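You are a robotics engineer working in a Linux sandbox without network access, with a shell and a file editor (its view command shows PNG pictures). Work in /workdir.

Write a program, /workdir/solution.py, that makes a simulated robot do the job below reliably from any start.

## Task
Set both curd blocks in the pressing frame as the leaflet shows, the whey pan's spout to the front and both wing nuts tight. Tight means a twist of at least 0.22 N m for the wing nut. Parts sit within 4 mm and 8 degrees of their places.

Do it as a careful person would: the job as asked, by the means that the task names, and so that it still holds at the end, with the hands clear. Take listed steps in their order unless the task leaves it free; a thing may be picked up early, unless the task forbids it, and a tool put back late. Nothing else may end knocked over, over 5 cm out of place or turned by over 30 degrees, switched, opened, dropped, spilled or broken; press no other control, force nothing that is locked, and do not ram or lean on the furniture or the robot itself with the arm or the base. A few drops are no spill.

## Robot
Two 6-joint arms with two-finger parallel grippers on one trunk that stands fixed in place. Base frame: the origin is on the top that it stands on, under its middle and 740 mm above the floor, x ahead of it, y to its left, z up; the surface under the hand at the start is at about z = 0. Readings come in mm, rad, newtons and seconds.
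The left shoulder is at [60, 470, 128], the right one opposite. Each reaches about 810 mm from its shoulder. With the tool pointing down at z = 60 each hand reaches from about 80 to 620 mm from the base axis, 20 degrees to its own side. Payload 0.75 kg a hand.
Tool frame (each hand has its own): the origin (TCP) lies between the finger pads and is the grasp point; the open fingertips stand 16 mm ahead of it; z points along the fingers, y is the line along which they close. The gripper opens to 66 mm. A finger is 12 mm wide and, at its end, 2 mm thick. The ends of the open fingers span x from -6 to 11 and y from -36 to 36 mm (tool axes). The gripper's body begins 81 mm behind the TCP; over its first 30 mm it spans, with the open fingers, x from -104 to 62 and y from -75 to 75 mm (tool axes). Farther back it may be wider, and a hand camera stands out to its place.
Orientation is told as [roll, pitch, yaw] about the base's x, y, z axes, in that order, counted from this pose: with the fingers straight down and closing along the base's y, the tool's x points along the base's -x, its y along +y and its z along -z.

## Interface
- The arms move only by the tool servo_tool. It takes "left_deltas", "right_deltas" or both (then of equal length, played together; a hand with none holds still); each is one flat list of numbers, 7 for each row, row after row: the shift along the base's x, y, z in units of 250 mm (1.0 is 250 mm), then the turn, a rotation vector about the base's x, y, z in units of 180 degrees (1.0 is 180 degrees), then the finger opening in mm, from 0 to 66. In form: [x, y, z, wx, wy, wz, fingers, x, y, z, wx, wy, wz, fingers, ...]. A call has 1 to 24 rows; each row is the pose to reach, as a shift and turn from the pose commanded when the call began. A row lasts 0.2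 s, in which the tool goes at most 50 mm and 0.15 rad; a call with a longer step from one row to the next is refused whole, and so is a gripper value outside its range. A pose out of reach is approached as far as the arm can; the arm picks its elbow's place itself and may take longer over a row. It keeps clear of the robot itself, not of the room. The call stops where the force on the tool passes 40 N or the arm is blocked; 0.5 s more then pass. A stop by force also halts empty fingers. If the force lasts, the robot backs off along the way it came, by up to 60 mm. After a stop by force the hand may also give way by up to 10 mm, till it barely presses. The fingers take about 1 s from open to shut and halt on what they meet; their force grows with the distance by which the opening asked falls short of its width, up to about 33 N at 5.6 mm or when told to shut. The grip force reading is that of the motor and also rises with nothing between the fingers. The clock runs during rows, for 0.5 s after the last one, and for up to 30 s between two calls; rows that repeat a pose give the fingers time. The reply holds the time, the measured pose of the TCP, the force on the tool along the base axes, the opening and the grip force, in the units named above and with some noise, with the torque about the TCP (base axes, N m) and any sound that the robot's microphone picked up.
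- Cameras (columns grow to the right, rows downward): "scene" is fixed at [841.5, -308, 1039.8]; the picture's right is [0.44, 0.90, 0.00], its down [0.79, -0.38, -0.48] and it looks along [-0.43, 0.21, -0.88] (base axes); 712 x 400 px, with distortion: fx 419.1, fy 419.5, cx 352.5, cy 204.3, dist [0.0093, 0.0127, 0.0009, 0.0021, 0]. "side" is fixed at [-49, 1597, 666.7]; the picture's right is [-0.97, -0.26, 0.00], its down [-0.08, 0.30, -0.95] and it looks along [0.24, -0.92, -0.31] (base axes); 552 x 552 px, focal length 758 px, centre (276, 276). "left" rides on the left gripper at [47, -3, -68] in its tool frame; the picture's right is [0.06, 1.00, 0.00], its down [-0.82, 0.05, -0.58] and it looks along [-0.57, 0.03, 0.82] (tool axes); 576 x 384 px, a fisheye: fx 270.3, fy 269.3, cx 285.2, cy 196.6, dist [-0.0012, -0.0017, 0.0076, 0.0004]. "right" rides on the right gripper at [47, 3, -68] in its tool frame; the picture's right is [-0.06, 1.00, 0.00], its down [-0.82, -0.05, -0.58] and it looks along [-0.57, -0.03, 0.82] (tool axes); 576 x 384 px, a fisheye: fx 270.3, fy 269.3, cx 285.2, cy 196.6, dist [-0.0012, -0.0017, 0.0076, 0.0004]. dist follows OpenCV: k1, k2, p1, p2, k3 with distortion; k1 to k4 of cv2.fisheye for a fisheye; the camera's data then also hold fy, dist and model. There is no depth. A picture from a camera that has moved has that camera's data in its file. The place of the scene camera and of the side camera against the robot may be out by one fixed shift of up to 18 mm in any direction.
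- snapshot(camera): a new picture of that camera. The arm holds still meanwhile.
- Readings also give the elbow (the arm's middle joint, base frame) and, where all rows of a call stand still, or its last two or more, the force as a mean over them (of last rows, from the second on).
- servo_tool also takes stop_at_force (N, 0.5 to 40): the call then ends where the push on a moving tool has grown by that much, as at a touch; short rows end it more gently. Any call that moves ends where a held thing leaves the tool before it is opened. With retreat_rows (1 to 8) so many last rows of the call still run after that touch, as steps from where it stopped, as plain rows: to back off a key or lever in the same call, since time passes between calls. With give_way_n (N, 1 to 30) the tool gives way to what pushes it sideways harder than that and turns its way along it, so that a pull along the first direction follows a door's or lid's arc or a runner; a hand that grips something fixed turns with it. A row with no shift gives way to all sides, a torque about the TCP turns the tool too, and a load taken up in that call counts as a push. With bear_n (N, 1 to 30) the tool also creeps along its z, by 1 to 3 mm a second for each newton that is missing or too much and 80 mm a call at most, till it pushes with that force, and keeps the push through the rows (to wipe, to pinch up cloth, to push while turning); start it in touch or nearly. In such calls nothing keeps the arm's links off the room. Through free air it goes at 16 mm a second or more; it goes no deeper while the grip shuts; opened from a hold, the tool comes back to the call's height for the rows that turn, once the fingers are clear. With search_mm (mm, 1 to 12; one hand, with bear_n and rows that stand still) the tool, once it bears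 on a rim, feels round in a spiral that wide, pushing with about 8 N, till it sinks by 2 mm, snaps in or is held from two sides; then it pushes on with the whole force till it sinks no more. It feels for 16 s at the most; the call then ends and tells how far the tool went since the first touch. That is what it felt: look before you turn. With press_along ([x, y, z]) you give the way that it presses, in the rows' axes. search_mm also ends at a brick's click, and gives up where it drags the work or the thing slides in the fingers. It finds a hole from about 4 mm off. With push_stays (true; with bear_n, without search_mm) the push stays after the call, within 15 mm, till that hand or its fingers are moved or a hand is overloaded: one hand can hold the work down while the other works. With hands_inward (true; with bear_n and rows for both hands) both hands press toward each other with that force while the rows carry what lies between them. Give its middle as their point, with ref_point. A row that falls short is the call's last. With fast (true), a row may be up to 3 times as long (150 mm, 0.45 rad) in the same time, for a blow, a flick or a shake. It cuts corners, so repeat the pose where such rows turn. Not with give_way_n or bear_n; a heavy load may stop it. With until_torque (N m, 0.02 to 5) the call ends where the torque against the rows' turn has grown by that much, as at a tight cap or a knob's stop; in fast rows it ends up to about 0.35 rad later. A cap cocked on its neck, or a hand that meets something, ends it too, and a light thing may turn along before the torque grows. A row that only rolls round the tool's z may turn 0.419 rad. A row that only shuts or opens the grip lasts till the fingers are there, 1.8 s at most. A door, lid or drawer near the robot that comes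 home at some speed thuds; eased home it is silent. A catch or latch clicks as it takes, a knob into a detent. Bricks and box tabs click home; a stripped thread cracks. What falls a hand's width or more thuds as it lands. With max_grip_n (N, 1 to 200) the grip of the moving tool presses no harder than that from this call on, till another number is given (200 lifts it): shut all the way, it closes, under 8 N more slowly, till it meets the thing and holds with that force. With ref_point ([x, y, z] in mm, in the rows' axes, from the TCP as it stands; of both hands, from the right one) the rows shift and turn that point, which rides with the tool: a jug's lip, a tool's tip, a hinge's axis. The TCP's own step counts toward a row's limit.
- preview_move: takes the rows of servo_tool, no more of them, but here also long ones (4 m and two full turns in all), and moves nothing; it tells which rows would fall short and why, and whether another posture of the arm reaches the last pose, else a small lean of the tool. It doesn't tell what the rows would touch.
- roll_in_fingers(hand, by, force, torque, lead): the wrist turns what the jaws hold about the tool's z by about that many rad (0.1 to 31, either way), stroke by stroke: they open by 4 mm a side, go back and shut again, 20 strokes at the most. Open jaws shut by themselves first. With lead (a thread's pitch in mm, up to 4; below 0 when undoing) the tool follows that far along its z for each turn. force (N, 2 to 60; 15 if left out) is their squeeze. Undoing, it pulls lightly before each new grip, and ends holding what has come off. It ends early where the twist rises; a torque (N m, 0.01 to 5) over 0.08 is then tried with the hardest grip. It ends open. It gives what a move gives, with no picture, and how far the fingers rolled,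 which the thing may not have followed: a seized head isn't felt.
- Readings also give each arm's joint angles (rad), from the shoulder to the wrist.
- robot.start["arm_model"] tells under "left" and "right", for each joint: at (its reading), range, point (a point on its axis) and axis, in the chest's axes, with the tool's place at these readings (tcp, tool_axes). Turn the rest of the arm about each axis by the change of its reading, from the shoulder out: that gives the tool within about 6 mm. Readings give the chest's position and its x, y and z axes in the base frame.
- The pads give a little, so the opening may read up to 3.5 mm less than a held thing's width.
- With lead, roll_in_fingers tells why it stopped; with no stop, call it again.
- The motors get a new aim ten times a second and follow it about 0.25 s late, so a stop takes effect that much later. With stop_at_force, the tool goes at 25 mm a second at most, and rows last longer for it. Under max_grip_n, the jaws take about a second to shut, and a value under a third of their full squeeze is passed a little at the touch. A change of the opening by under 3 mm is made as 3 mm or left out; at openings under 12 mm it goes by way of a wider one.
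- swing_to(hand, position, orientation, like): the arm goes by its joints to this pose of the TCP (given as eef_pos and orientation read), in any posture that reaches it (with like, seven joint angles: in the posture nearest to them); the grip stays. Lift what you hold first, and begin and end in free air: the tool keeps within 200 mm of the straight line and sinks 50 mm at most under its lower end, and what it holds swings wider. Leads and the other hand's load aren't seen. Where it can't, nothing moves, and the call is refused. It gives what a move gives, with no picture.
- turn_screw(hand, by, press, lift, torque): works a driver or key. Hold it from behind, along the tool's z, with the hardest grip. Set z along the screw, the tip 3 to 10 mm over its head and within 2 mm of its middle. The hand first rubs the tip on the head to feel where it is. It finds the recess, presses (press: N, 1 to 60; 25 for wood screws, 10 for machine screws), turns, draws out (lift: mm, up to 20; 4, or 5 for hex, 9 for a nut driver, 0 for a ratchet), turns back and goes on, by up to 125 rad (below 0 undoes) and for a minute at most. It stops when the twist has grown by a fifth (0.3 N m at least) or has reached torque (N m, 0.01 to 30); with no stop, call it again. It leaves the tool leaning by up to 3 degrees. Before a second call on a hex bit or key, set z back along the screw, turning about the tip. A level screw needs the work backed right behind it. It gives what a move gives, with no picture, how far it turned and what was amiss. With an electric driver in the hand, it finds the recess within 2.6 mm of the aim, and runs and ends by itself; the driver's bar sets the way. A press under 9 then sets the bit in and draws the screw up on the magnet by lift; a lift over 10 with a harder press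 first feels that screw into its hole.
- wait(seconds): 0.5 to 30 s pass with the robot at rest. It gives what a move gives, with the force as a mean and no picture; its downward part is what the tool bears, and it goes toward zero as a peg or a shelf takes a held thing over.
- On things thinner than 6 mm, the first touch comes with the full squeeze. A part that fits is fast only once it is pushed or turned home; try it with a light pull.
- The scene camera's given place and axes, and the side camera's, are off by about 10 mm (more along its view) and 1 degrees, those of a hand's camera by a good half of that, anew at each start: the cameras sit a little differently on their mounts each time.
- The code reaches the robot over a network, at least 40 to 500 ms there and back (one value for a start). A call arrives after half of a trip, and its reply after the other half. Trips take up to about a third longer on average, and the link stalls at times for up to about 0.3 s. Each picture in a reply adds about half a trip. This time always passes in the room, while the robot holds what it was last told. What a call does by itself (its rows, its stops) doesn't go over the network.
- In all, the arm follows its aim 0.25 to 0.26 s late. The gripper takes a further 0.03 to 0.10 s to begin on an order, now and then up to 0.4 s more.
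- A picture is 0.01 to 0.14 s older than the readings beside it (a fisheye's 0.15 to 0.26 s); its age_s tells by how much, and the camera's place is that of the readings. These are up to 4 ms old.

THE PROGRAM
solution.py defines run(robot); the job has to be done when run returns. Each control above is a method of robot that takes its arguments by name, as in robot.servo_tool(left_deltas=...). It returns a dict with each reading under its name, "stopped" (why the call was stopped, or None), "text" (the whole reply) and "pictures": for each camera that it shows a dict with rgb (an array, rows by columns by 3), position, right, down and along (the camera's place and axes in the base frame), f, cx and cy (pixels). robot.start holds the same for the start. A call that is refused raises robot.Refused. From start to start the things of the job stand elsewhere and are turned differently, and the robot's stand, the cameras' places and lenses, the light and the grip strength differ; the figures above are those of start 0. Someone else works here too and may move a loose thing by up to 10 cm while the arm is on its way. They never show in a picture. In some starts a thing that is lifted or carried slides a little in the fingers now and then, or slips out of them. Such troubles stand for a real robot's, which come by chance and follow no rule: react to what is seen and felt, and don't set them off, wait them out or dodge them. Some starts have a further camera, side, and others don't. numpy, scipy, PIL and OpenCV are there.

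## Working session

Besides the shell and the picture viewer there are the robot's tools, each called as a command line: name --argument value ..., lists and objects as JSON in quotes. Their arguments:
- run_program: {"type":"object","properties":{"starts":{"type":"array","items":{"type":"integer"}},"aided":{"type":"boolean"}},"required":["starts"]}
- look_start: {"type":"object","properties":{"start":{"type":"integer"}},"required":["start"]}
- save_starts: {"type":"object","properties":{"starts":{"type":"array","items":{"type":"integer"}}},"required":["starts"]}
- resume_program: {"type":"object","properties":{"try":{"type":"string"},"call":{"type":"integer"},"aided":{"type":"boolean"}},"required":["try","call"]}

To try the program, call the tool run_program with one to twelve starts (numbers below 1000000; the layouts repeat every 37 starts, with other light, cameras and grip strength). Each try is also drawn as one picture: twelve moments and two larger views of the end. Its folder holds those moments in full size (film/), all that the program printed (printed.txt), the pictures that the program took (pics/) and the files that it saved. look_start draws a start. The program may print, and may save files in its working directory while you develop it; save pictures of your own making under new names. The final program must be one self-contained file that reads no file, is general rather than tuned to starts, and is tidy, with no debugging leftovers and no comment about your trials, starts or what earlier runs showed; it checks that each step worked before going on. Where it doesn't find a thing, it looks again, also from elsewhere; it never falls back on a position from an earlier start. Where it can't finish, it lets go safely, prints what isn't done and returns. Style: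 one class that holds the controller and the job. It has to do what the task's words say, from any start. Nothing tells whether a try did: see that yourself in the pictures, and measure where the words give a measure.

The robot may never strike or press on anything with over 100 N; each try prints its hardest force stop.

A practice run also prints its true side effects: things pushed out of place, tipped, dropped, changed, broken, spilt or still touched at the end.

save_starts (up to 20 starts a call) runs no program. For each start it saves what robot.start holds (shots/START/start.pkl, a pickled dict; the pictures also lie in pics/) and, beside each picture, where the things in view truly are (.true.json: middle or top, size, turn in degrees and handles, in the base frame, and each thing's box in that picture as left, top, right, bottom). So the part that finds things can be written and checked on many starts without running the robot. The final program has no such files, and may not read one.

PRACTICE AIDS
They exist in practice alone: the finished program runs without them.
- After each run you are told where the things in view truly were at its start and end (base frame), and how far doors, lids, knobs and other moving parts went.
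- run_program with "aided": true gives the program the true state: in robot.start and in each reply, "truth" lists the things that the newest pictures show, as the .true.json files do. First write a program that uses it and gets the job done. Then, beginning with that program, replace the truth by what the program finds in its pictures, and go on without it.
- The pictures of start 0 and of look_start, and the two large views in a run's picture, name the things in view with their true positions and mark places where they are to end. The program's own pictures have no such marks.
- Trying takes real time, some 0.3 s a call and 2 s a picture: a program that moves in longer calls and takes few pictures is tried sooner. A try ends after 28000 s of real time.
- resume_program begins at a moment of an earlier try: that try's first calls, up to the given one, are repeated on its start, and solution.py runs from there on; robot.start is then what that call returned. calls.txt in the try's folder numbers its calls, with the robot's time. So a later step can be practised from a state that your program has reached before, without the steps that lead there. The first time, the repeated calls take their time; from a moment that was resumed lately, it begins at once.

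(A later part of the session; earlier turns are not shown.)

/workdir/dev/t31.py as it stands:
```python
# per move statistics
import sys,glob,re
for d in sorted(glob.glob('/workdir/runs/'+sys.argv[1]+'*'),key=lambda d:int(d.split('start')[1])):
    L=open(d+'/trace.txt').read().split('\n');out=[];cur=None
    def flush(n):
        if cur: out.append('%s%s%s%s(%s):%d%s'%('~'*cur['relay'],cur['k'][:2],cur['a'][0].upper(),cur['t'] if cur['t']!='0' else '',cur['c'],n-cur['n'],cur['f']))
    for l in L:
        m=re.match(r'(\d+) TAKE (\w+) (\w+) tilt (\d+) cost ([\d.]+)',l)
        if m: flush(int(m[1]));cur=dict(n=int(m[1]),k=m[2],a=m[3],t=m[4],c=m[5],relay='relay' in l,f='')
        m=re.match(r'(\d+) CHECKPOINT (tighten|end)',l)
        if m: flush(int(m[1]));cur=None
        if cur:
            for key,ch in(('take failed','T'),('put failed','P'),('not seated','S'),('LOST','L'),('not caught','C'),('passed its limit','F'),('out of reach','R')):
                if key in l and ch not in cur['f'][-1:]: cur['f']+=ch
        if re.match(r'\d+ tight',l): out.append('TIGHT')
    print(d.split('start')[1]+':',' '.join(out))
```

```bash
cd /workdir; cat src/6_skills.py src/7_nuts.py src/8_job.py src/9_run.py
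```

```text
    # ------------------------------------------------------------ taking and putting

    def go(self, arm, tool, **options):
        """Moves to a pose by a free way; False if there is none."""
        legs = self.route(arm, nearest_posture(arm.side, tool))
        return bool(legs) and not self.travel(arm, *zip(legs, PACES), **options)

    def park(self, arm):
        rest = self.outlook(arm, 0, 200, 0, tilt=0)
        if np.linalg.norm(difference(rest, self.pose_of(arm))[:3]) > 40:
            self.go(arm, rest)

    def approach(self, arm, goal, check):
        """Moves to the pose that goal() gives, with a halt for check() before the way down."""
        planned = nearest_posture(arm.side, goal())
        legs = self.route(arm, planned)
        if not legs or self.travel(arm, *zip(legs[:2], PACES), hold=2) or not check():
            return False
        down = np.reshape(legs[2], (-1, 6)) + nearest_posture(arm.side, goal()) - planned
        return not self.travel(arm, (down, PACES[2]), hold=2)

    def lift(self, arm, height):
        posture = nearest_posture(arm.side, shift(z=height) @ self.pose_of(arm))
        self.glide(arm, chain(arm.side, posture)[6], 8, hold=2)

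    def settle(self, arm, goal, sideways, upright, tries, eye=None, **options):
        """Brings the tool to the pose that goal() gives, with a look from eye's camera before
        each correction. Tells whether it has come within these bounds."""
        for attempt in range(tries + 1):
            if eye:
                self.look(eye, arm.load)
            error = difference(goal(), self.pose_of(arm))
            spin, reach = error[3:], np.zeros((1, 3))
            if arm.load:
                base = SKINS[arm.load.kind] * (1, 1, 0)
                reach = carry(self.pose_of(arm.load), base) - self.pose_of(arm)[:3, 3]
            miss = error[:3] + np.cross(spin, reach)
            if (np.hypot(miss[:, 0], miss[:, 1]).max() < sideways
                    and np.abs(miss[:, 2]).max() < upright and np.linalg.norm(spin) < 0.03):
                return True
            if attempt == tries or self.glide(arm, goal(), 6, hold=2, **options):
                return False

    def take(self, plan):
        """Picks the thing up; False if it is not as planned, or the grip misses it or lets it
        slide, in which case it is put back."""
        arm, thing, grip = plan.arm, plan.thing, plan.grip
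        self.park(self.other(arm))
        thing.base = thing.base @ turn(Z_AXIS, plan.start)
        expected = self.pose_of(thing)

        def goal(height=APPROACH):
            return shift(z=height) @ self.pose_of(thing) @ grip.tool

        def as_planned(near=False):
            self.drift(thing, 2, 0.04)
            shot = self.look(arm)
            outline = shot.seen.get(id(thing))
            if self.support(shot, thing) < 0.55 and (near or outline and outline.share > 0.5):
                thing.trust = 0
            self.discover(shot)
            moved = difference(self.pose_of(thing), expected)
            room = self.room(arm.side, solve_joints(arm.side, goal(0)), grip.opening,
                             self.surroundings(thing), 1)
            arm.fingers = grip.opening
            return (thing.trust > 0 and room > -1 and np.linalg.norm(moved[:3]) < 14
                    and np.linalg.norm(moved[3:]) < 0.25)

        if not (self.approach(arm, goal, as_planned) and as_planned(near=True)):
            return False
        self.settle(arm, goal, 2, 6, 2)
        if not self.glide(arm, goal(1), 8, hold=2):
            self.settle(arm, lambda: goal(0), 1.2, 1.5, 3)
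            self.set_fingers(arm, 0, max_grip_n=HANDLING[thing.kind].force)
        if not max(grip.width - 5 - grip.give, 0.5 * grip.width) < arm.opening < grip.width + 3:
            self.set_fingers(arm, grip.opening)
            self.lift(arm, APPROACH)
            return False
        self.hand_over(thing, arm)
        arm.load, arm.grip, arm.least_width, thing.fallen = thing, grip, 0.5 * arm.opening, False
        self.burden(arm, HANDLING[thing.kind].sag)
        self.loosen(thing, self.sway(thing))
        self.lift(arm, APPROACH)
        self.look(arm, thing)
        pads = carry(inverse(self.local_pose(thing)), PAD_MIDDLE) - carry(grip.tool, PAD_MIDDLE)
        if np.linalg.norm(pads) > 7:
            self.lift(arm, min(expected[2, 3] - self.pose_of(thing)[2, 3], 0))
            self.release(arm, Record(on=None, place=expected, play=8))
        return bool(arm.load)

    @staticmethod
    def burden(arm, sag):
        """Allows for a load that makes the shoulder sag by so much more, or less."""
        arm.leads[1:3] += sag * np.array([(-1, 0.4), (-0.4, 0.1)])
        arm.lead_doubt[1:3] += np.eye(2) * (0.25 * sag) ** 2

    def unload(self, arm, opening):
        thing, arm.load = arm.load, None
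        thing.shape = SHAPES[thing.kind]
        self.burden(arm, -HANDLING[thing.kind].sag)
        self.set_fingers(arm, opening)

    def off_seat(self, thing, seat):
        """How far the thing is from its seat: sideways, and upward at its highest end."""
        frame = inverse(self.seat_pose(seat)) @ self.pose_of(thing)
        base = carry(frame, SKINS[thing.kind] * (1, 1, 0))
        return np.hypot(frame[0, 3], frame[1, 3]), base[:, 2].max()

    def target(self, seat, share):
        """The seat, shifted by up to a share of its play toward its true place in the frame."""
        frame, target = self.pose_of(self.frame), self.seat_pose(seat)
        if seat.on is None or seat.on is self.frame:
            return target
        x, y, _ = carry(inverse(frame), target[:3, 3])
        way = frame[:3, :2] @ (-x, -wrapped(y, RING_Y))
        return shift(*unit(way) * min(np.linalg.norm(way), share * seat.play)) @ target

    def post_witness(self, holder):
        """Sets the other hand where its camera sees both ends of the load, which hides its seat
        from the camera of the hand that holds it. Gives the arm that is to look."""
        arm, load = self.other(holder), self.pose_of(holder.load)
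        bodies, number = self.bodies(arm), [id(t) for t in self.known()].index(id(holder.load))
        marks = carry(load, np.array([(0, y, 18) for y in (-124, -100, -70, 70, 100, 124)]))
        views, around = [], obstacles(bodies)
        for angle, distance, tilt in itertools.product(
                np.radians(np.arange(0, 360, 12)), (170, 200, 240), (0, 0.2, 0.4)):
            tool = (shift(*load[:3, 3]) @ turn(Z_AXIS, angle) @ shift(-distance, 0, 40)
                    @ turn(Y_AXIS, -tilt) @ DOWNWARD)
            cost = self.strain(arm, tool) + 0.8 * abs(np.sin(angle)) + distance / 100
            camera = tool @ arm.mount
            rays = unit(marks - camera[:3, 3])
            if (cost < np.inf and np.all(np.abs(rays @ camera[:3, :2]) < (0.72, 0.55))
                    and np.all(carry(inverse(tool), marks) @ (1, 0, 0.6) < 0)):
                hidden = np.sum(cast(camera[:3, 3], rays, bodies)[1] != number)
                views.append((cost + 0.5 * hidden, tool))
        arm.fingers = FULL_OPENING
        for _, tool in sorted(views, key=lambda view: view[0]):
            room = self.room(arm.side, solve_joints(arm.side, tool), FULL_OPENING, around, 30)
            if room >= 30 and self.go(arm, tool, hold=2):
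                return arm
        return holder

    def put(self, plan):
        """Carries the held thing to its seat and lowers it into it; False if it does not go in."""
        arm, thing, seat = plan.arm, plan.thing, plan.seat

        def goal(height=seat.entry + 15, share=0.25):
            return (shift(z=height) @ self.target(seat, share) @ turn(Z_AXIS, plan.end)
                    @ inverse(self.local_pose(thing)) @ shift(*0.8 * seat.play * np.array(aside)))

        def in_reach():
            return within_range(solve_joints(arm.side, goal(seat.entry)) - self.joint_errors(arm))

        def still_fits():
            self.loosen(thing, 0.5 * self.sway(thing))
            self.look(arm, thing)
            return in_reach()

        aside = (0, 0)
        if not self.approach(arm, goal, still_fits):
            return False
        eye = self.post_witness(arm) if thing.kind == 'bar' and seat.on else arm
        self.look(eye, thing)
        inside = max(seat.entry - 6, seat.drop)
        for aside in ((0, 0), (0, 0), (1, 0), (-1, 0), (0, 1), (0, -1)):
            if not in_reach():
                break
            self.glide(arm, goal(seat.entry + 4.5), 6, hold=2)
            self.settle(arm, lambda: goal(seat.entry + 4), 0.45 * seat.play + 0.1, 2.5, 6, eye)
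            for _ in range(2):
                self.glide(arm, goal(inside), 4, hold=2, touching=True)
                self.look(eye, thing)
                if self.off_seat(thing, seat)[1] < max(seat.entry - 2.5, seat.drop + 2.8):
                    if seat.drop < inside:
                        self.settle(arm, lambda: goal(seat.drop, 0.6), 1.2, 1.5, 3, touching=True)
                    return True
        return False

    def lose(self, thing):
        """Notes that the thing is no longer where it was believed to be, and may have toppled."""
        x, y, _ = carry(self.pose_of(thing), thing.shape.middle)
        self.admit(thing, shift(x, y), None, (1, 1, 0.1, 0, 0, 0))
        thing.trust, thing.fallen = 0, thing.kind in TOPPLING

    def rests_in(self, arm, thing, seat, left):
        """Looks whether the thing has dropped into the seat from the pose where it was left."""
        parent = seat.on and self.frame
        view = inverse(self.pose_of(parent))
        left, place = view @ left, view @ self.seat_pose(seat)
        yaw = wrapped(heading(left), thing.shape.period) if thing.shape.period else 0
        hidden = thing.kind == 'curd' and seat.on

        def suppose(frame):
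            self.admit(thing, frame, parent, (0, 0, 0.4, 0.003, 0.003, 0))
            self.drift(thing, 1.5, 0.02)

        suppose(place if hidden else shift(*left[:2, 3], place[2, 3]) @ turn(Z_AXIS, yaw))
        thing.trust = 2
        if hidden and self.shows_curd(self.take_picture(arm), self.seat_pose(seat)):
            return True
        if hidden:
            suppose(left)
        shot = self.look(arm, thing, left)
        sideways, upward = self.off_seat(thing, seat)
        if (self.support(shot, thing, 0.45) > (0.25 if seat.on else 0.7)
                and sideways < seat.play + 2.5 and upward < 4 and not hidden):
            return True
        thing.trust = 2 * bool(seat.on and self.support(shot, thing) > 0.6)
        return False

    def release(self, arm, seat):
        """Lets go over the seat, draws back and looks; True if the thing rests in the seat."""
        thing = arm.load
        self.unload(arm, arm.grip.opening)
        left = self.pose_of(thing)
        for height in (APPROACH + 10, 35):
            self.lift(arm, height)
            if self.rests_in(arm, thing, seat, left):
                return True
        if not thing.trust:
            self.lose(thing)
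            self.discover(self.look(arm))
        return False

    def put_aside(self, arm):
        """Puts the held thing down on a free place on the table."""
        thing = arm.load
        grip = Record(tool=inverse(self.local_pose(thing)), opening=arm.grip.opening)
        around = self.surroundings(thing)
        rest = -max(lean(grip.tool @ DOWNWARD) - 1, 0) * (thing.kind in TOPPLING)
        for seat in itertools.islice(self.free_seats(thing, rest), 20):
            end = self.stance(arm, thing, seat.place, grip, (0, 15), around, 5)[1]
            if end is not None and self.put(Record(thing=thing, arm=arm, seat=seat, end=end)):
                self.release(arm, seat)
                return
        raise Stuck(f'there is no place to put the {thing.kind} down')

    # ------------------------------------------------------------ the wing nuts

    def catch_thread(self, plan):
        """Turns the held nut onto its stud; True if it then withstands a light pull."""
        arm, nut, seat = plan.arm, plan.thing, plan.seat

        def screw(angle, drop, **options):
            stud, grip = self.seat_pose(seat), inverse(self.local_pose(nut))
            top = stud @ shift(z=drop) @ turn(Z_AXIS, heading(inverse(stud) @ self.pose_of(nut)))
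            path = [nearest_posture(arm.side, top @ turn(Z_AXIS, -part * angle) @ grip)
                    for part in np.linspace(0, 1, 25)]
            return self.travel(arm, (path, 8), hold=2, touching=True, **options)

        start = arm.joints[5]
        if screw(STROKE_END - start, seat.drop - 0.5, until_torque=0.15):
            screw(start - arm.joints[5] - 0.3, 0)
            return False
        self.glide(arm, shift(z=4.5) @ self.pose_of(arm), 3, hold=2, touching=True)
        self.loosen(nut, np.c_[self.sway(nut), (0, 0, 0, 0, 0, 0.15)])
        self.look(arm, nut)
        caught = self.off_seat(nut, seat)[1] < 1.5
        if caught:
            self.relax(arm)
        return caught

    def stroke(self, arm, step):
        """Turns the fork on by step a row; True if the nut is tight before the stroke's end."""
        tight = False
        if self.roll(arm, STROKE_END, FORK_OPENING, step, until_torque=0.12):
            for _ in range(14):
                self.roll(arm, solve_joints(arm.side, arm.aim)[5] + 0.03, FORK_OPENING)
                tight = -arm.torque @ arm.reading[:3, 2] > TIGHT_TWIST
                if tight:
                    break
            self.roll(arm, arm.joints[5] - 0.15, FORK_OPENING)
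        self.set_fingers(arm, FULL_OPENING)
        return tight

    def tighten(self, arm, nut):
        """Runs the nut down its stud, half a turn a stroke, until it is tight on the bar."""
        stud = shift(0, np.sign(nut.base[1, 3]) * STUD_Y)

        def follow_nut(turned):
            rest = self.local_pose(nut)
            place = stud @ shift(z=rest[2, 3] - PITCH * turned / (2 * np.pi))
            for doubt in (0.15, 0.6):
                self.admit(nut, place @ turn(Z_AXIS, heading(rest) - turned), self.frame,
                           (0.3, 0.3, 0.4, 0.003, 0.003, doubt))
                if self.support(self.look(arm), nut) > 0.65:
                    break
            return self.local_pose(nut)[2, 3] - BAR_TOP

        def goal(height=APPROACH):
            joints = nearest_posture(arm.side, shift(z=height) @ self.pose_of(nut) @ FORK)
            joints[5] = wrapped(joints[5] + STROKE_END - ACROSS, np.pi) - STROKE_END + ACROSS
            return chain(arm.side, joints)[6]

        arm.fingers = FULL_OPENING
        gap = follow_nut(0)
        if not self.go(arm, goal()):
            raise Stuck('the nut cannot be reached')
        for _ in range(24):
            start = solve_joints(arm.side, goal(0))[5] - self.joint_errors(arm)[5]
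            self.roll(arm, start, FULL_OPENING)
            self.settle(arm, lambda: goal(0), 1.5, 1.5, 3)
            self.relax(arm)
            tight = self.stroke(arm, 0.39 if gap > 2.5 else 0.08)
            gap = follow_nut(max(arm.joints[5] - start - FORK_PLAY, 0))
            if tight and gap < 2:
                self.lift(arm, APPROACH)
                self.tightened.append(nut)
                return
        raise Stuck('a wing nut does not get tight')

    # ------------------------------------------------------------ the job

    def look_around(self, arm, outlook):
        self.park(self.other(arm))
        arm.fingers = FULL_OPENING
        if self.go(arm, self.outlook(arm, *outlook), hold=2):
            if not arm.calibrated:
                arm.calibrated = self.calibrate_fingers(self.take_picture(arm))
            self.discover(self.look(arm))

    def search(self, things):
        """Looks for those of the things that are missing: near where they were, then all round."""
        views = [(arm, outlook) for outlooks in (MORE_OUTLOOKS, OUTLOOKS) for arm in self.arms
                 for outlook in outlooks]
        for thing in things:
            if thing.trust == 0:
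                views.sort(key=lambda view: np.linalg.norm(
                    carry(self.outlook(view[0], *view[1]), np.array([-90, 0, 270]))
                    - self.pose_of(thing)[:3, 3]))
        for arm, outlook in views:
            if any(thing.trust < 1 for thing in things):
                self.look_around(arm, outlook)
        missing = [thing.kind for thing in things if thing.trust < 1]
        if missing:
            raise Stuck('not found: ' + ', '.join(missing))

    def survey(self):
        """Calibrates the hands and finds all things, first with one hand, then with the other."""
        left, right = self.arms
        for arm in self.arms:
            posture = solve_joints(arm.side, self.outlook(arm, *OUTLOOKS[0]))
            self.travel(arm, ([posture], PACES[1]), hold=2)
            arm.calibrated = self.calibrate_fingers(self.take_picture(arm))
        self.doubt[right.offset.start, right.offset.start] = 0
        for outlook in OUTLOOKS:
            self.look_around(right, outlook)
        self.loosen_waist(right)
        for outlook in OUTLOOKS[::-1]:
            self.look_around(left, outlook)
        self.search(self.things)
        frame = self.frame
        frame.base = frame.base @ turn(Z_AXIS, np.pi * round(heading(frame.base) / np.pi))

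    def move(self, plan):
        """Takes the thing to the plan's seat; True if it rests there."""
        arm, thing, seat = plan.arm, plan.thing, plan.seat
        threaded = thing.kind == 'nut' and seat.on
        try:
            if not self.take(plan):
                return (bool(thing.parent and seat.on)
                        and self.rests_in(arm, thing, seat, self.pose_of(thing)))
            for _ in range(3 if threaded else 1):
                if threaded:
                    tool = self.seat_pose(seat) @ inverse(self.local_pose(thing))
                    plan.end = solve_joints(arm.side, tool)[5] + STROKE_END
                if self.put(plan) and (not threaded or self.catch_thread(plan)):
                    return self.release(arm, seat)
            self.put_aside(arm)
        except Slipped:
            if self.off_seat(thing, seat)[0] < seat.play + 3:
                return self.release(arm, seat)
            self.lose(thing)
            self.unload(arm, FULL_OPENING)
            self.lift(arm, APPROACH)
            self.discover(self.look(arm))
        return False

    def install(self, kind, on, place):
        """Gets a part of this kind into its seat, a place in the axes of the thing it rests on."""
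        handling = HANDLING[kind]
        seat = Record(on=on, place=place, entry=handling.entry, drop=handling.drop,
                      play=handling.play, tilt=0 if kind == 'nut' else 1)
        loose = [thing for thing in self.things
                 if thing.kind == kind and not any(thing is done for done in self.installed)]
        for _ in range(14):
            self.search(loose)
            plan = self.plan([thing for thing in loose if thing.parent] or loose, seat)
            if plan is None:
                raise Stuck(f'the {kind} cannot be reached')
            thing = plan.thing
            thing.arm = plan.arm
            if not self.move(plan):
                thing.failures.append(plan)
                thing.fallen = thing.fallen or kind in TOPPLING and len(thing.failures) > 1
            elif plan.seat is seat:
                self.installed.append(thing)
                return thing
            else:
                thing.failures = []
        raise Stuck(f'the {kind} does not go into its seat')

    def assemble(self):
        """The leaflet's steps, in its order."""
        pan = self.install('pan', self.frame, shift(z=20))
        guide = self.install('guide', pan, shift(z=4))
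        moulds = [self.install('mould', guide, shift(y=y)) for y in (RING_Y, -RING_Y)]
        for mould in moulds:
            self.install('curd', mould, shift(z=4))
        followers = [self.install('follower', mould, shift(z=50)) for mould in moulds]
        springs = [self.install('spring', follower, shift(z=12)) for follower in followers]
        for spring in springs:
            self.install('pad', spring, shift(z=32))
        self.install('bar', self.frame, shift(z=SHOULDER_Z))
        for side in SIDES:
            nut = self.install('nut', self.frame, shift(0, side * STUD_Y, STUD_TOP - 3))
            self.tighten(nut.arm, nut)

    def stand_back(self, arm):
        """Puts down what the hand still holds, at worst on what is under it, and parks the arm."""
        if arm.load:
            with contextlib.suppress(Stuck, Slipped):
                self.put_aside(arm)
        if arm.load:
            with contextlib.suppress(Slipped):
                drop = shift(z=-self.pose_of(arm.load)[2, 3])
                self.glide(arm, drop @ self.pose_of(arm), 4, stop_at_force=15)
            self.unload(arm, FULL_OPENING)
        self.park(arm)

    def run(self):
        try:
            self.survey()
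            self.assemble()
        except (Stuck, self.robot.Refused) as trouble:
            left = [thing.kind for thing in self.things[2:]
                    if not any(thing is done for done in self.installed)]
            print(f'Not done, as {trouble}. Not in place: {", ".join(left) or "nothing"}. '
                  f'Wing nuts not tight: {2 - len(self.tightened)}.')
        for arm in self.arms:
            with contextlib.suppress(self.robot.Refused):
                self.stand_back(arm)


def run(robot):
    CurdPress(robot).run()
```

```bash
cd /workdir/dev; export OPENBLAS_NUM_THREADS=1; python t31.py 023 | tail -80; cat rec.py ex5.py build.py tr.sh
```

```text
11: paL8(1.3):28 guL(0.1):24 moR16(0.3):24 moL16(0.3):27 cuR16(1.8):23 cuR(1.0):23 foR16(0.8):22 foR(0.4):8RT foR8(0.8):33 spR16(0.6):34 spR(0.1):21 paL(0.1):21 paR16(0.6):24 baL8(0.6):31 nuR(0.1):31 TIGHT nuL(0.8):27 TIGHT
12: paL16(1.8):30 guL24(1.0):32 moR16(0.3):31 moR8(0.1):25 cuR16(1.6):28 cuR(1.0):21 foR16(0.8):21 foR24(1.1):22 spR16(0.4):27 spR(0.1):22 paL16(0.5):28 paR8(0.4):25 baL24(1.5):29 nuR(0.1):28 TIGHT ~nuR(0.0):20 nuL(0.4):40 TIGHT
13: paL16(2.0):29 guL24(1.1):25 moR8(0.3):6T moR8(0.3):31 moR8(0.3):20 cuR16(1.6):22 cuR(1.0):21 foR16(0.7):21 foR(0.8):21 spR16(0.3):24 spR(0.0):20 paL16(0.5):21 paL32(1.3):23 baL32(1.5):35 nuR(0.1):27 TIGHT ~nuR(0.1):21 nuL(0.5):32 TIGHT
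15: paL8(1.3):20 guL(0.1):7T guL8(0.4):26 moR32(1.0):24 moR32(1.1):32 ~cuR(0.0):21 cuL(1.0):22 cuR16(1.9):21 foL(0.4):22 foR24(1.4):28 spL(0.6):24 spR16(0.7):29 paL(0.2):36 paL16(0.4):25 baL8(0.3):35 nuR(0.9):30 TIGHT ~nuR(0.2):21 nuL(0.2):28 TIGHT
16: paL16(2.7):33 guL24(1.1):5T guL32(1.3):44 moR16(0.3):30 moR8(0.1):23 cuR16(1.6):24 cuR(1.0):20 foR16(0.8):24 foL32(2.0):24 spR16(0.3):35 spR(0.1):3RT spR8(0.4):22 paL16(0.4):26 paL32(1.3):24 baL32(1.6):32 nuR(0.1):39 TIGHT ~nuR(0.1):20 nuL(0.5):41 TIGHT
18: paL8(1.3):27 guL(0.1):30 moR16(0.3):32 moR(0.2):27 cuR16(1.9):37 cuR(1.0):22 foL(0.4):26 foL24(0.9):6T foR(0.7):25 spR24(0.7):28 spR(0.1):25 paL(0.2):36 paL16(0.6):32 baL8(0.4):35 nuR(0.1):27 TIGHT ~nuR(0.0):20 nuL(0.2):31 TIGHT
19: paL16(1.4):29 guL8(0.4):62 moR24(0.5):25 moR24(1.3):34 cuR24(2.2):23 cuR8(1.2):21 foL(0.4):27 foR(0.7):30S foL24(0.9):4T spR24(0.7):25 spR8(0.2):21 paL8(0.3):37 paL24(0.8):21 baL16(1.0):104P baR24(0.9):133P
20: 
21: paR8(1.7):30 guL32(2.0):25 moR8(0.1):22 moR8(0.1):24 cuR(1.0):22 cuR(1.0):20 foR(0.4):22 foR(0.4):21 spR(0.0):21 spR(0.0):20 paL16(0.6):33 paR24(1.1):27 baL32(1.7):38R nuR(0.1):36 TIGHT ~nuR(0.0):20 nuL(0.8):29 TIGHT
22: paL16(1.2):35 guL16(0.7):46 moR8(0.1):25 moR16(0.5):25 cuR8(1.3):22 cuR(1.0):21 foR8(0.6):23 foR(0.4):26 spR8(0.3):24 spR(0.1):3RT spR8(0.4):27 paL8(0.3):23 paL24(1.2):32 baL24(1.1):37 nuR(0.1):26 TIGHT ~nuR24(1.7):21 nuL(0.1):32 TIGHT
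23: paL16(2.2):33 guL24(1.0):24 moR16(0.3):31 moR8(0.3):27 cuR16(1.5):23 cuR(1.0):22 foR16(0.7):22 foR(0.4):24 spR16(0.3):24 spR(0.1):22 paL16(0.5):32 paL32(1.3):36 baL32(1.6):34S baR16(0.4):39 nuR(0.1):30 TIGHT ~nuR(0.0):22 nuL(0.5):39 TIGHT
25: paL8(1.3):29 guL(0.1):32 moR8(0.1):25 moL8(0.1):27 cuR8(1.5):22 cuR(1.0):20 foR8(0.6):23 foR(0.4):8RT foR8(0.7):30 spR16(0.3):34 spR(0.1):24 paL(0.2):24 paR(0.7):29 baL(0.1):26 nuR(0.1):30 TIGHT ~nuR(0.2):27 nuL(0.2):29 TIGHT
import pickle, traceback
class Recorder:
    def __init__(s,robot): s.r=robot;s.start=robot.start;s.Refused=robot.Refused;s.log=[('start',{},robot.start)]
    def __getattr__(s,name):
        def call(**kw):
            rep=getattr(s.r,name)(**kw);s.log.append((name,kw,rep));return rep
        return call
    def save(s):
        for n,kw,rep in s.log:
            for c,p in list(rep.get('pictures',{}).items()):
                if 'rgb' in p: rep['pictures'][c]={**p,'rgb':cv2.imencode('.png',p['rgb'])[1]}
        pickle.dump(s.log,open('log.pkl','wb'))
import time as _time
np.set_printoptions(precision=1,suppress=True,linewidth=200)
LINES=[]
def say(*a): LINES.append(' '.join(str(x) for x in a))
NOTES=[]
def both(*a): say(*a)
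def note(t): NOTES.append(t)
class Dev(CurdPress):
    k=0;first=0;cur=None
    def n(s): return s.first+len(s.robot.log)-1
    def survey(s):
        if not s.first: super().survey();both(s.n(),'frame',s.pose_of(s.frame)[:2,3],'%.0f'%np.degrees(heading(s.pose_of(s.frame))))
    def look(s,arm,watched=None,elsewhere=None):
        shot=super().look(arm,watched,elsewhere);s.mark(shot,watched);return shot
    def mark(s,shot,watched):
        s.robot.notes[s.n()]=dict(state=s.state.copy(),poses=[(t.kind,s.pose_of(t)) for t in s.known()],cam=s.pose_of(shot.arm.camera),tool=s.pose_of(shot.arm),
            out=[(o.item.kind,o.support,s.linearise(shot,o)[0].astype(np.float32),o.found.astype(np.float32),o.normals.astype(np.float32),o.score.astype(np.float32)) for o in shot.seen.values()])
        txt='';w=watched or (s.cur and s.cur.thing)
        if w:
            txt='%s sup %.2f'%(w.kind,s.support(shot,w))
            if s.cur and s.cur.thing is w:
                T=inverse(s.seat_pose(s.cur.seat))@s.pose_of(w);txt+=' rel %s lean %.1f yaw %.1f'%(T[:3,3],np.degrees(lean(T)),np.degrees(wrapped(heading(T),np.pi)))
                if s.cur.arm.load: d=difference(s.local_pose(w),inverse(s.cur.arm.grip.tool));txt+=' inhand %s %s'%(-d[:3],-np.degrees(d[3:]))
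        say('  ',s.n(),'look',shot.arm.side[0],txt,'|',' '.join('%s%.0f'%(o.item.kind[:2],o.support*100) for o in shot.seen.values()))
    def try_patch(s,shot,thing,spots):
        old=None if thing.base is None else s.pose_of(thing)[:3,3];r=super().try_patch(shot,thing,spots)
        if r and old is not None: (both if s.cur else say)(s.n(),'refound',thing.kind,old,'->',s.pose_of(thing)[:3,3],'lean %.0f'%np.degrees(lean(s.pose_of(thing))))
        return r
    def glide(s,arm,goal,pace=12,**k):
        r=super().glide(arm,goal,pace,**k);d=difference(s.pose_of(arm),goal)
        say('  ',s.n(),'glide err',d[:3],np.degrees(d[3:]),'F',arm.force,'w',arm.opening,r or '');return r
    def roll(s,arm,angle,opening,*a,**k):
        r=super().roll(arm,angle,opening,*a,**k)
        say('  ',s.n(),'roll q6 %.3f'%arm.joints[5],a,'tool',(inverse(s.pose_of(s.frame))@s.pose_of(arm))[:3,3],'F',arm.force,'T %.2f %.2f %.2f'%tuple(arm.torque),'w',arm.opening,r);return r
    def take_readings(s,rep):
        super().take_readings(rep)
        ex=[l for l in rep.get('text','').split('\n') if not l.startswith(('left_','right_','chest','clock','left joints allow','right joints allow','stops so far'))]
        if ex: (say if 'torque grew' in str(ex) else both)(s.n(),'TEXT',' / '.join(ex)[:330])
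    def set_fingers(s,arm,opening,**k):
        r=super().set_fingers(arm,opening,**k);say('  ',s.n(),'fingers',opening,'->',arm.opening,'F',arm.force);return r
    def take(s,plan):
        s.cur=plan;say(s.n(),'TAKE',plan.thing.kind,plan.arm.side,'tilt %.0f cost %.1f'%(np.degrees(plan.grip.tilt),plan.cost),'relay' if plan.seat.on is None else '','lean %.0f to %.0f'%(np.degrees(lean(s.pose_of(plan.thing))),np.degrees(lean(plan.seat.place))),s.pose_of(plan.thing)[:3,3])
        r=super().take(plan)
        if not r: both(s.n(),'take failed',plan.thing.kind)
        return r
    def put(s,plan):
        s.cur=plan;say(s.n(),'PUT',(plan.arm.leads[1:3]*1e3).ravel());r=super().put(plan)
        if not r: both(s.n(),'put failed',plan.thing.kind)
        return r
    def release(s,arm,seat):
        k=arm.load.kind;r=super().release(arm,seat)
        if not r: both(s.n(),'not seated',k)
        return r
    def catch_thread(s,plan):
        r=super().catch_thread(plan)
        if not r: both(s.n(),'not caught')
        return r
    def stroke(s,arm,step):
        r=super().stroke(arm,step)
        if r: both(s.n(),'tight',arm.side,'gap %.1f'%(s.local_pose(s.cur.thing)[2,3]-BAR_TOP) if s.cur else '')
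        return r
    def shows_curd(s,shot,seat):
        r=super().shows_curd(shot,seat);shot.seen={};say('  ',s.n(),'shows curd',r);return r
    def lose(s,thing): both(s.n(),'LOST',thing.kind,s.pose_of(thing)[:3,3]);super().lose(thing)
    def install(s,kind,*a,**k):
        s.k+=1
        if s.k<=len(s.installed): return s.installed[s.k-1]
        s.checkpoint(kind);return super().install(kind,*a,**k)
    def tighten(s,arm,nut):
        if getattr(nut,'tight',0): return
        s.checkpoint('tighten');r=super().tighten(arm,nut);nut.tight=1;return r
    def checkpoint(s,tag):
        d={k:v for k,v in s.__dict__.items() if k not in('robot','cur','k','first')};s.robot.points[s.n()]=pickle.dumps(d);say(s.n(),'CHECKPOINT',tag)
RESUME=None
def make(r):
    if RESUME is None: return Dev(r)
    import base64,zlib
    c=Dev.__new__(Dev);c.__dict__.update(pickle.loads(zlib.decompress(base64.b64decode(RESUME[1]))));c.robot=r;c.first=RESUME[0]
    for t in c.things: t.shape=SHAPES[t.kind]
    if 'upgrade' in globals(): upgrade(c)
    return c
def run(robot):
    r=Recorder(robot);r.notes={};r.points={};c=make(r);t0=_time.process_time()
    try: c.run()
    except Exception: print(traceback.format_exc()[-400:]);say(traceback.format_exc())
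    c.checkpoint('end');print('calls',c.n(),'cpu %.0f'%(_time.process_time()-t0),len(c.installed),len(c.tightened))
    open('trace.txt','w').write('\n'.join(LINES));pickle.dump((r.notes,r.points),open('notes.pkl','wb'));r.save()
# python build.py            -> dev/sol.py
# python build.py final      -> solution.py (clean)
# python build.py rec ex5 [more] [@run:call]  -> solution.py with hooks (and a checkpoint to resume from)
import glob,sys,pickle,base64,zlib
src=''.join(open(f).read() for f in sorted(glob.glob('/workdir/src/[0-9]_*.py')))
open('/workdir/dev/sol.py','w').write(src)
if len(sys.argv)>1:
    extra=''
    for a in sys.argv[1:]:
        if a[0]=='@':
            run,call=a[1:].split(':');pts=pickle.load(open(glob.glob(f'/workdir/runs/{run}*/notes.pkl')[0],'rb'))[1]
            extra+='\nRESUME=(%d,%r)\n'%(int(call),base64.b64encode(zlib.compress(pts[int(call)])))
        elif a!='final': extra+='\n\n'+open('/workdir/dev/'+a+'.py').read()
    open('/workdir/solution.py','w').write(src+extra)
#!/bin/bash
# tr.sh run_start from to [width]
awk -v a=$2 -v b=$3 '{n=$1+0} n>=a&&n<=b' /workdir/runs/${1/_/_start}/trace.txt | sed 's/stops so far: [^/]*//; s/  */ /g; s/\[ /[/g; s/ \]/]/g' | grep -v 'TEXT *$' | cut -c1-${4:-150}
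```

```bash
cd /workdir/dev; grep -n "TAKE bar" ../runs/023_start19/trace.txt; grep -n "TAKE spring" ../runs/023_start19/trace.txt;  a=$(grep "TAKE bar" ../runs/023_start19/trace.txt | head -1 | awk '{print $1}'); ./tr.sh 023_19 $a $((a+110)) 170
```

```text
343:387 TAKE bar left tilt 16 cost 1.0  lean 0 to 0 [559.5 276.5   0. ]
450:491 TAKE bar right tilt 24 cost 0.9  lean 0 to 0 [199.6 118.1   0.3]
250:283 TAKE spring right tilt 24 cost 0.7  lean 0 to 0 [ 632.3 -281.9   -0. ]
272:308 TAKE spring right tilt 8 cost 0.2  lean 0 to 0 [ 220.2 -348.6   -0. ]
 387 look l pad sup 0.96 rel [-1.1 1.2 -0.3] lean 0.1 yaw -0.0 | fr99 le100 pa98 gu93 mo95 fo64 sp97 pa96 nu94
387 CHECKPOINT bar
387 TAKE bar left tilt 16 cost 1.0 lean 0 to 0 [559.5 276.5 0.]
 389 look l bar sup 1.00 rel [181.9 268.4 -136.5] lean 0.3 yaw -0.1 | fr96 le61 ba100
 391 look l bar sup 1.00 rel [181.6 268.6 -136.5] lean 0.3 yaw -0.0 | fr100 le84 ba100
 392 glide err [-0.3 0.4 0.3] [0.2 -0. 0.1] F [2. -1.7 2.5] w 51.8 
 393 fingers 0 -> 35.2 F [3.5 0.5 10.6]
 394 glide err [0.1 0. 1.5] [0.1 -0.4 -0.2] F [1.6 -0.4 -4.6] w 35.2 
 395 look l bar sup 0.97 rel [181.5 269.7 -105.] lean 0.6 yaw -0.1 inhand [-1.1 -0.1 -0.7] [-0.1 0.2 0.2] | le58 ba97
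395 PUT [-21.7 16.5 -7.1 7.9]
 397 look l bar sup 0.98 rel [2. -0.9 89.3] lean 2.6 yaw 0.4 inhand [-1.6 0. -0.3] [-0.3 0.3 0.2] | le100 pa90 ba98 nu100
 401 look r bar sup 0.84 rel [-0.4 0.3 44.7] lean 0.2 yaw 0.2 inhand [-1.4 0. -0.4] [-0.3 0.3 0.2] | fr78 le64 pa60 ba84 gu79 mo69 mo82 fo40 fo69 sp98 sp99 pa96 pa99 nu96
 402 glide err [0.4 -0.5 -0.6] [-0. -0.1 0.] F [8.4 -9.8 2.6] w 35.2 
 403 look r bar sup 0.76 rel [0.5 -0.3 34.4] lean 0.0 yaw 0.0 inhand [-1.5 0. -0.3] [-0.4 0.3 0.2] | fr75 le62 pa66 ba76 gu78 mo69 mo85 fo36 fo64 sp99 sp97 pa97 pa99 nu10
 404 glide err [0.6 -0.3 -0.3] [-0.1 -0.1 -0.] F [8.4 -9.3 2.1] w 35.2 
 405 look r bar sup 0.78 rel [0.7 -0.4 34.2] lean 0.2 yaw -0.1 inhand [-1.4 0. -0.4] [-0.4 0.2 0.2] | fr74 le62 pa66 ba78 gu76 mo68 mo79 fo46 fo69 sp99 sp98 pa93 pa98 nu9
 406 glide err [-0. -0.2 0.3] [-0.1 -0.2 -0.1] F [1.9 -3.2 -2.2] w 35.2 
 407 look r bar sup 0.75 rel [0.1 -0.2 34.8] lean 0.2 yaw -0.0 inhand [-1.4 0. -0.4] [-0.4 0.2 0.2] | fr69 le62 pa66 ba75 gu80 mo73 mo79 fo36 fo76 sp99 sp100 pa94 pa97 nu
 408 glide err [0.1 -0.4 6.3] [-0.6 -0.4 -0.1] F [7.8 -9.8 4.] w 35.2 
 409 look r bar sup 0.82 rel [0.3 0.3 30.3] lean 0.6 yaw -0.2 inhand [-1.2 0. -0.5] [-0.4 0.2 0.1] | fr76 le61 pa67 ba82 gu82 mo76 mo78 fo36 fo57 sp97 sp98 pa94 pa98 nu96
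 410 glide err [0.1 0.3 6.] [-0.5 -0.6 -0.1] F [1.6 -1.3 13.] w 35.2 
 411 look r bar sup 0.83 rel [0.5 0.6 30.3] lean 0.7 yaw -0.2 inhand [-1.2 -0. -0.5] [-0.4 0.2 0.1] | fr78 le61 pa70 ba83 gu80 mo79 mo80 fo36 fo64 sp97 sp98 pa91 pa97 nu1
 412 glide err [-0. 0.3 1.] [-0.2 -0.2 0.1] F [-6.3 8.5 -5.7] w 35.2 
 413 look r bar sup 0.75 rel [0.1 0.7 35.9] lean 0.3 yaw -0.0 inhand [-1. -0. -0.5] [-0.4 0.2 0.1] | fr79 le63 pa70 ba75 gu78 mo77 mo79 fo36 fo64 sp98 sp98 pa95 pa98 nu96
 414 glide err [0.3 0.4 1.2] [0. -0.3 -0.] F [-3.5 5.1 -2.2] w 35.2 
 415 look r bar sup 0.77 rel [0.5 0.5 35.7] lean 0.3 yaw -0.0 inhand [-0.9 -0.1 -0.6] [-0.4 0.1 0.] | fr73 le63 pa71 ba77 gu81 mo79 mo80 fo36 fo71 sp96 sp99 pa94 pa96 nu9
 416 glide err [0.6 -0.3 -1.7] [-0. -0.2 0.2] F [-2.6 2.3 -2.3] w 35.2 
 417 look r bar sup 0.83 rel [0.7 -0.2 32.8] lean 0.2 yaw 0.2 inhand [-0.9 -0.1 -0.6] [-0.4 0.1 0.] | fr74 le63 pa69 ba83 gu79 mo83 mo78 fo23 fo64 sp94 sp99 pa92 pa95 nu9
 418 glide err [0.6 -0.1 -1.7] [0.2 0. 0.2] F [-6.1 8.5 -5.4] w 35.2 
 419 look r bar sup 0.85 rel [0.7 0. 33.] lean 0.2 yaw 0.2 inhand [-0.8 -0.1 -0.6] [-0.4 0.1 0.] | fr78 le63 pa65 ba85 gu80 mo72 mo77 fo31 fo71 sp97 sp92 pa95 pa96 nu96
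 420 glide err [0.3 0.9 -0.4] [0.2 0. 0.1] F [9. -10.7 2.4] w 35.2 
 421 look r bar sup 0.80 rel [0.3 1. 34.1] lean 0.2 yaw 0.1 inhand [-0.8 -0.1 -0.6] [-0.4 0.1 0.] | fr75 le65 pa67 ba80 gu80 mo75 mo78 fo38 fo78 sp91 sp97 pa94 pa95 nu96
 422 glide err [0. -0.4 2.2] [-0.1 -0.3 -0.] F [-1.9 3.8 -4.] w 35.2 
 423 look r bar sup 0.79 rel [0.2 -0.3 36.6] lean 0.3 yaw -0.0 inhand [-0.8 -0.1 -0.6] [-0.4 0.1 0.] | fr79 le65 pa67 ba79 gu79 mo69 mo79 fo38 fo71 sp98 sp97 pa95 pa94 nu
 424 glide err [-0.3 -0.6 5.7] [-0.4 -0.4 -0.1] F [6.9 -10.8 4.2] w 35.2 
 425 look r bar sup 0.75 rel [0. -0.3 30.1] lean 0.6 yaw -0.2 inhand [-0.8 -0.1 -0.6] [-0.4 0.1 -0.] | fr73 le63 pa68 ba75 gu72 mo69 mo79 fo31 fo64 sp97 sp95 pa95 pa95 nu
 426 glide err [0.4 -0.6 5.7] [-0.7 -0.5 -0.] F [1.8 0.5 13.] w 35.2 
 427 look r bar sup 0.81 rel [0.7 -0.2 30.] lean 0.7 yaw -0.2 inhand [-0.7 -0.2 -0.6] [-0.4 0.1 -0.1] | fr78 le63 pa66 ba81 gu77 mo73 mo79 fo23 fo71 sp97 sp97 pa98 pa94 n
 428 glide err [-0.5 -0.8 -0.2] [0.1 0.2 0.2] F [-8. 9.4 -5.9] w 35.2 
 429 look r bar sup 0.83 rel [-0.4 0.5 34.6] lean 0.3 yaw 0.1 inhand [-0.7 -0.2 -0.6] [-0.4 0.1 -0.1] | fr79 le64 pa66 ba83 gu77 mo71 mo78 fo31 fo71 sp97 sp93 pa98 pa94 n
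 430 glide err [-0.1 -0.4 -0.8] [0.1 0.2 0.1] F [7.9 -10.1 1.9] w 35.2 
 431 look r bar sup 0.84 rel [-0. 0.6 33.6] lean 0.2 yaw 0.1 inhand [-0.6 -0.2 -0.6] [-0.4 0.1 -0.1] | fr77 le64 pa62 ba84 gu75 mo75 mo75 fo23 fo76 sp98 sp99 pa98 pa95 nu
 432 glide err [0.1 -0.7 5.7] [-0.4 -0.2 0.2] F [6.6 -10.8 2.8] w 35.2 
 433 look r bar sup 0.80 rel [0.4 0.4 30.] lean 0.4 yaw 0.1 inhand [-0.5 -0.3 -0.6] [-0.4 0.1 -0.2] | fr78 le63 pa61 ba80 gu71 mo76 mo76 fo23 fo71 sp98 sp94 pa98 pa99 nu1
 434 glide err [0.6 -0.6 5.9] [-0.8 -0.5 0.2] F [-0.9 2.7 3.9] w 35.2 
 435 look r bar sup 0.81 rel [0.9 0.5 30.] lean 0.8 yaw 0.1 inhand [-0.5 -0.3 -0.6] [-0.4 0.1 -0.2] | fr80 le63 pa63 ba81 gu73 mo79 mo74 fo23 fo71 sp99 sp94 pa99 pa93 nu1
 436 glide err [-0.5 0.2 0.8] [0. 0.1 0.] F [-6.8 9. -5.] w 35.2 
 437 look r bar sup 0.83 rel [-0.5 0.1 35.9] lean 0.3 yaw -0.1 inhand [-0.5 -0.3 -0.6] [-0.4 0. -0.3] | fr80 le64 pa65 ba83 gu72 mo79 mo75 fo38 fo79 sp97 sp96 pa100 pa94 
 438 glide err [-0.6 0.6 1.4] [0.1 0.1 -0.1] F [-2.6 2.5 -2.1] w 35.2 
 439 look r bar sup 0.80 rel [-0.6 0.1 36.1] lean 0.2 yaw -0.1 inhand [-0.4 -0.3 -0.6] [-0.4 0. -0.3] | fr74 le61 pa63 ba80 gu73 mo75 mo78 fo31 fo57 sp98 sp95 pa100 pa92 
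 440 glide err [0.3 -0.6 0.5] [-0.1 -0. -0.1] F [1. -0.9 -1.5] w 35.2 
 441 look r bar sup 0.82 rel [0.5 -1.2 35.2] lean 0.1 yaw -0.1 inhand [-0.4 -0.4 -0.7] [-0.4 0. -0.3] | fr79 le63 pa65 ba82 gu70 mo72 mo77 fo46 fo57 sp93 sp94 pa100 pa95 
 442 glide err [-0.5 -0.9 0.4] [-0.2 0.1 0.] F [6.9 -9. 2.4] w 35.2 
 443 look r bar sup 0.79 rel [-0.4 -1.6 35.1] lean 0.2 yaw 0.0 inhand [-0.3 -0.4 -0.7] [-0.4 0. -0.3] | fr73 le61 pa67 ba79 gu72 mo69 mo74 fo46 fo57 sp98 sp96 pa100 pa94 
 444 glide err [-0.2 1.3 -0.2] [0.1 0.2 -0.2] F [-2.2 1.9 -5.3] w 35.2 
 445 look r bar sup 0.82 rel [-0.1 0.7 34.5] lean 0.3 yaw -0.2 inhand [-0.2 -0.4 -0.7] [-0.4 0. -0.3] | fr76 le58 pa63 ba82 gu74 mo77 mo78 fo38 fo57 sp97 sp96 pa100 pa95 
 446 glide err [1.3 -1.1 2.5] [-0.4 -0.5 0.] F [-2.8 3.8 -3.5] w 35.2 
 447 look r bar sup 0.77 rel [1.5 -2. 37.2] lean 0.6 yaw 0.0 inhand [-0.2 -0.4 -0.7] [-0.4 0. -0.3] | fr80 le64 pa62 ba77 gu75 mo75 mo77 fo46 fo57 sp94 sp96 pa97 pa93 nu1
 448 glide err [-0.9 0.5 -0.7] [0.2 0.3 -0.2] F [-2.2 1.7 -0.5] w 35.2 
 449 look r bar sup 0.83 rel [-0.9 -0.1 34.] lean 0.4 yaw -0.2 inhand [-0.1 -0.4 -0.7] [-0.4 -0. -0.3] | fr80 le57 pa61 ba83 gu73 mo77 mo75 fo46 fo57 sp97 sp96 pa97 pa93 
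 450 glide err [0.2 -0.7 5.2] [-0.4 -0.3 -0.1] F [6.8 -9. 4.7] w 35.2 
 451 look r bar sup 0.80 rel [0.4 -1.3 29.9] lean 0.5 yaw -0.1 inhand [-0.1 -0.5 -0.7] [-0.4 -0. -0.3] | fr77 le55 pa65 ba80 gu74 mo75 mo77 fo38 fo49 sp98 sp96 pa100 pa93
 452 glide err [0.4 -0.8 5.3] [-0.6 -0.4 -0.] F [2.9 -2.9 14.1] w 35.2 
 453 look r bar sup 0.79 rel [0.6 -1.4 29.9] lean 0.6 yaw -0.1 inhand [-0.1 -0.5 -0.7] [-0.4 -0. -0.4] | fr80 le55 pa64 ba79 gu71 mo69 mo78 fo38 fo50 sp94 sp94 pa99 pa96 
 454 glide err [-0.7 -0.7 1.] [-0.4 0. 0.1] F [-7.1 8.2 -4.5] w 35.2 
 455 look r bar sup 0.83 rel [0.1 -0.1 35.8] lean 0.2 yaw -0.0 inhand [-0. -0.5 -0.7] [-0.4 -0. -0.4] | fr76 le58 pa67 ba83 gu68 mo72 mo79 fo46 fo49 sp94 sp95 pa100 pa94 
 456 glide err [-0.4 -0.2 1.3] [-0.2 -0. -0.] F [-5.4 5.8 -3.6] w 35.2 
 457 look r bar sup 0.87 rel [0.6 0. 35.8] lean 0.1 yaw -0.0 inhand [0. -0.5 -0.7] [-0.4 -0. -0.4] | fr80 le58 pa64 ba87 gu71 mo73 mo78 fo46 fo53 sp94 sp95 pa100 pa93 nu1
 458 glide err [-0.2 -0.3 5.3] [-0.8 -0.5 0.1] F [0.9 -1.3 -1.7] w 35.2 
 459 look r bar sup 0.79 rel [1. 0.2 29.6] lean 0.8 yaw -0.1 inhand [0. -0.6 -0.7] [-0.4 -0.1 -0.5] | fr78 le57 pa64 ba79 gu69 mo74 mo74 fo46 fo50 sp93 sp95 pa94 pa91 nu1
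 460 glide err [0. -0.1 5.2] [-0.5 -0.3 0.1] F [-7.4 9.1 -1.5] w 35.2 
 461 look r bar sup 0.70 rel [1.1 -0. 29.8] lean 0.5 yaw 0.1 inhand [0.1 -0.6 -0.7] [-0.4 -0.1 -0.5] | fr71 le56 pa66 ba70 gu68 mo70 mo75 fo38 fo53 sp96 sp95 pa97 pa94 nu
 462 glide err [0.3 -0.8 -0.3] [-0. -0.2 0.2] F [-5.2 7.2 -3.8] w 35.2 
 463 look r bar sup 0.84 rel [-0.2 -0.3 34.8] lean 0.3 yaw 0.1 inhand [0.1 -0.7 -0.7] [-0.4 -0.1 -0.5] | fr80 le56 pa65 ba84 gu68 mo75 mo79 fo38 fo53 sp97 sp96 pa96 pa96 
 464 glide err [0.2 -0.4 0.] [0.1 -0.1 0.1] F [5.9 -8.4 2.5] w 35.2 
 465 look r bar sup 0.78 rel [-0.5 -0.1 34.5] lean 0.2 yaw 0.2 inhand [0.2 -0.7 -0.7] [-0.4 -0.1 -0.5] | fr72 le60 pa65 ba78 gu70 mo79 mo81 fo31 fo53 sp93 sp95 pa96 pa94 
 466 glide err [-0.2 -0.5 0.2] [-0. 0. 0.2] F [4.3 -7.7 -0.9] w 35.2 
 467 look r bar sup 0.82 rel [-0.9 -0.4 34.7] lean 0.0 yaw 0.3 inhand [0.2 -0.7 -0.7] [-0.4 -0.1 -0.5] | fr81 le60 pa66 ba82 gu69 mo79 mo77 fo54 fo53 sp95 sp96 pa96 pa95 
 468 glide err [-0.1 -0.1 0.7] [-0.1 0. 0.2] F [4.8 -6.6 -0.5] w 35.2 
 469 look r bar sup 0.83 rel [-0.8 0. 35.2] lean 0.1 yaw 0.3 inhand [0.3 -0.7 -0.7] [-0.4 -0.1 -0.4] | fr75 le63 pa65 ba83 gu70 mo79 mo81 fo62 fo53 sp93 sp96 pa96 pa93 nu
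 470 glide err [-0.5 0.8 1.] [0.1 0. -0.1] F [-6.6 7.4 -5.2] w 35.2 
 471 look r bar sup 0.82 rel [-1.2 1. 35.4] lean 0.1 yaw -0.0 inhand [0.3 -0.7 -0.8] [-0.4 -0.1 -0.4] | fr81 le63 pa66 ba82 gu70 mo79 mo77 fo54 fo53 sp92 sp100 pa95 pa92 
 472 glide err [0.4 -0.1 0.5] [0.1 0. -0.] F [-5.5 6.7 -3.1] w 35.2 
 473 look r bar sup 0.83 rel [-0.3 0.1 35.] lean 0.2 yaw 0.0 inhand [0.3 -0.7 -0.8] [-0.4 -0.1 -0.4] | fr77 le63 pa65 ba83 gu71 mo77 mo80 fo54 fo53 sp96 sp96 pa95 pa95 nu
 474 glide err [0.7 -0. 0.3] [0.1 -0. 0.] F [5.6 -6.8 0.8] w 35.2 
 475 look r bar sup 0.84 rel [0. 0.1 34.8] lean 0.1 yaw 0.1 inhand [0.4 -0.8 -0.8] [-0.4 -0.1 -0.4] | fr80 le62 pa64 ba84 gu74 mo78 mo80 fo54 fo53 sp94 sp96 pa92 pa93 nu1
 476 glide err [-0.3 -0. 5.6] [-0.5 -0.4 -0.2] F [4.4 -4.2 -0.5] w 35.2 
 477 look r bar sup 0.82 rel [-0.8 0.3 29.8] lean 0.5 yaw -0.2 inhand [0.4 -0.8 -0.8] [-0.4 -0.1 -0.4] | fr80 le62 pa66 ba82 gu72 mo75 mo78 fo54 fo60 sp95 sp95 pa93 pa93 
 478 glide err [-0.3 0.3 5.3] [-0.5 -0.5 -0.2] F [2.3 -3. 14.5] w 35.2 
 479 look r bar sup 0.77 rel [-0.8 0.4 29.7] lean 0.7 yaw -0.2 inhand [0.4 -0.8 -0.8] [-0.4 -0.1 -0.4] | fr76 le63 pa65 ba77 gu72 mo75 mo77 fo54 fo53 sp92 sp96 pa92 pa91 
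479 put failed bar
479 PUT [-23.1 17. -5.2 7.5]
479 put failed bar
479 PUT [-23.1 17. -5.2 7.5]
479 put failed bar
479 PUT [-23.1 17. -5.2 7.5]
479 put failed bar
479 PUT [-23.1 17. -5.2 7.5]
479 put failed bar
479 PUT [-23.1 17. -5.2 7.5]
 482 look l bar sup 1.00 rel [-48.1 106.4 91.2] lean 1.0 yaw 1.5 inhand [-0.4 0.1 -0.3] [-0.2 -2.6 0.1] | fr99 ba100 nu93
 484 look l bar sup 1.00 rel [-0.8 0.1 16.5] lean 0.2 yaw -0.5 inhand [-0.8 0. -0.2] [-0.2 -2.5 0.] | fr100 pa89 ba100 nu92 nu80
 485 glide err [-0.4 -0.7 -0.3] [-0. 0.1 -0.4] F [-0.6 -0.7 2.3] w 35.2 
 486 look l bar sup 1.00 rel [-0.7 -0.5 4.3] lean 0.1 yaw -0.4 inhand [-1. 0. -0.] [-0.2 -2.5 -0.] | fr100 ba100 nu91 nu83
 487 glide err [-0.1 -1.2 0.9] [-0.3 -0.1 -0.4] F [-0.5 2. 7.8] w 35.2 
 488 look l bar sup 1.00 rel [-0.2 -1.2 0.9] lean 0.3 yaw -0.4 inhand [-1.1 0. 0.1] [-0.2 -2.6 -0.] | fr100 ba100 nu99 nu92
 489 fingers 51 -> 51.2 F [0.2 -1.3 -0.1]
 490 glide err [0.1 1. -2.9] [0.2 0.1 0.1] F [-0.7 0.7 -3.9] w 51.2 
 491 look l bar sup 1.00 rel [-0.4 -1.9 0.3] lean 0.0 yaw -0.4 | fr89 pa86 ba100 nu92 nu85
491 TAKE bar right tilt 24 cost 0.9 lean 0 to 0 [199.6 118.1 0.3]
 495 look r bar sup 1.00 rel [-177.4 110.6 -136.3] lean 0.0 yaw -0.4 | fr70 pa15 ba100
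 497 look r bar sup 1.00 rel [-177.5 110.8 -136.3] lean 0.0 yaw -0.5 | fr54 ba100
```

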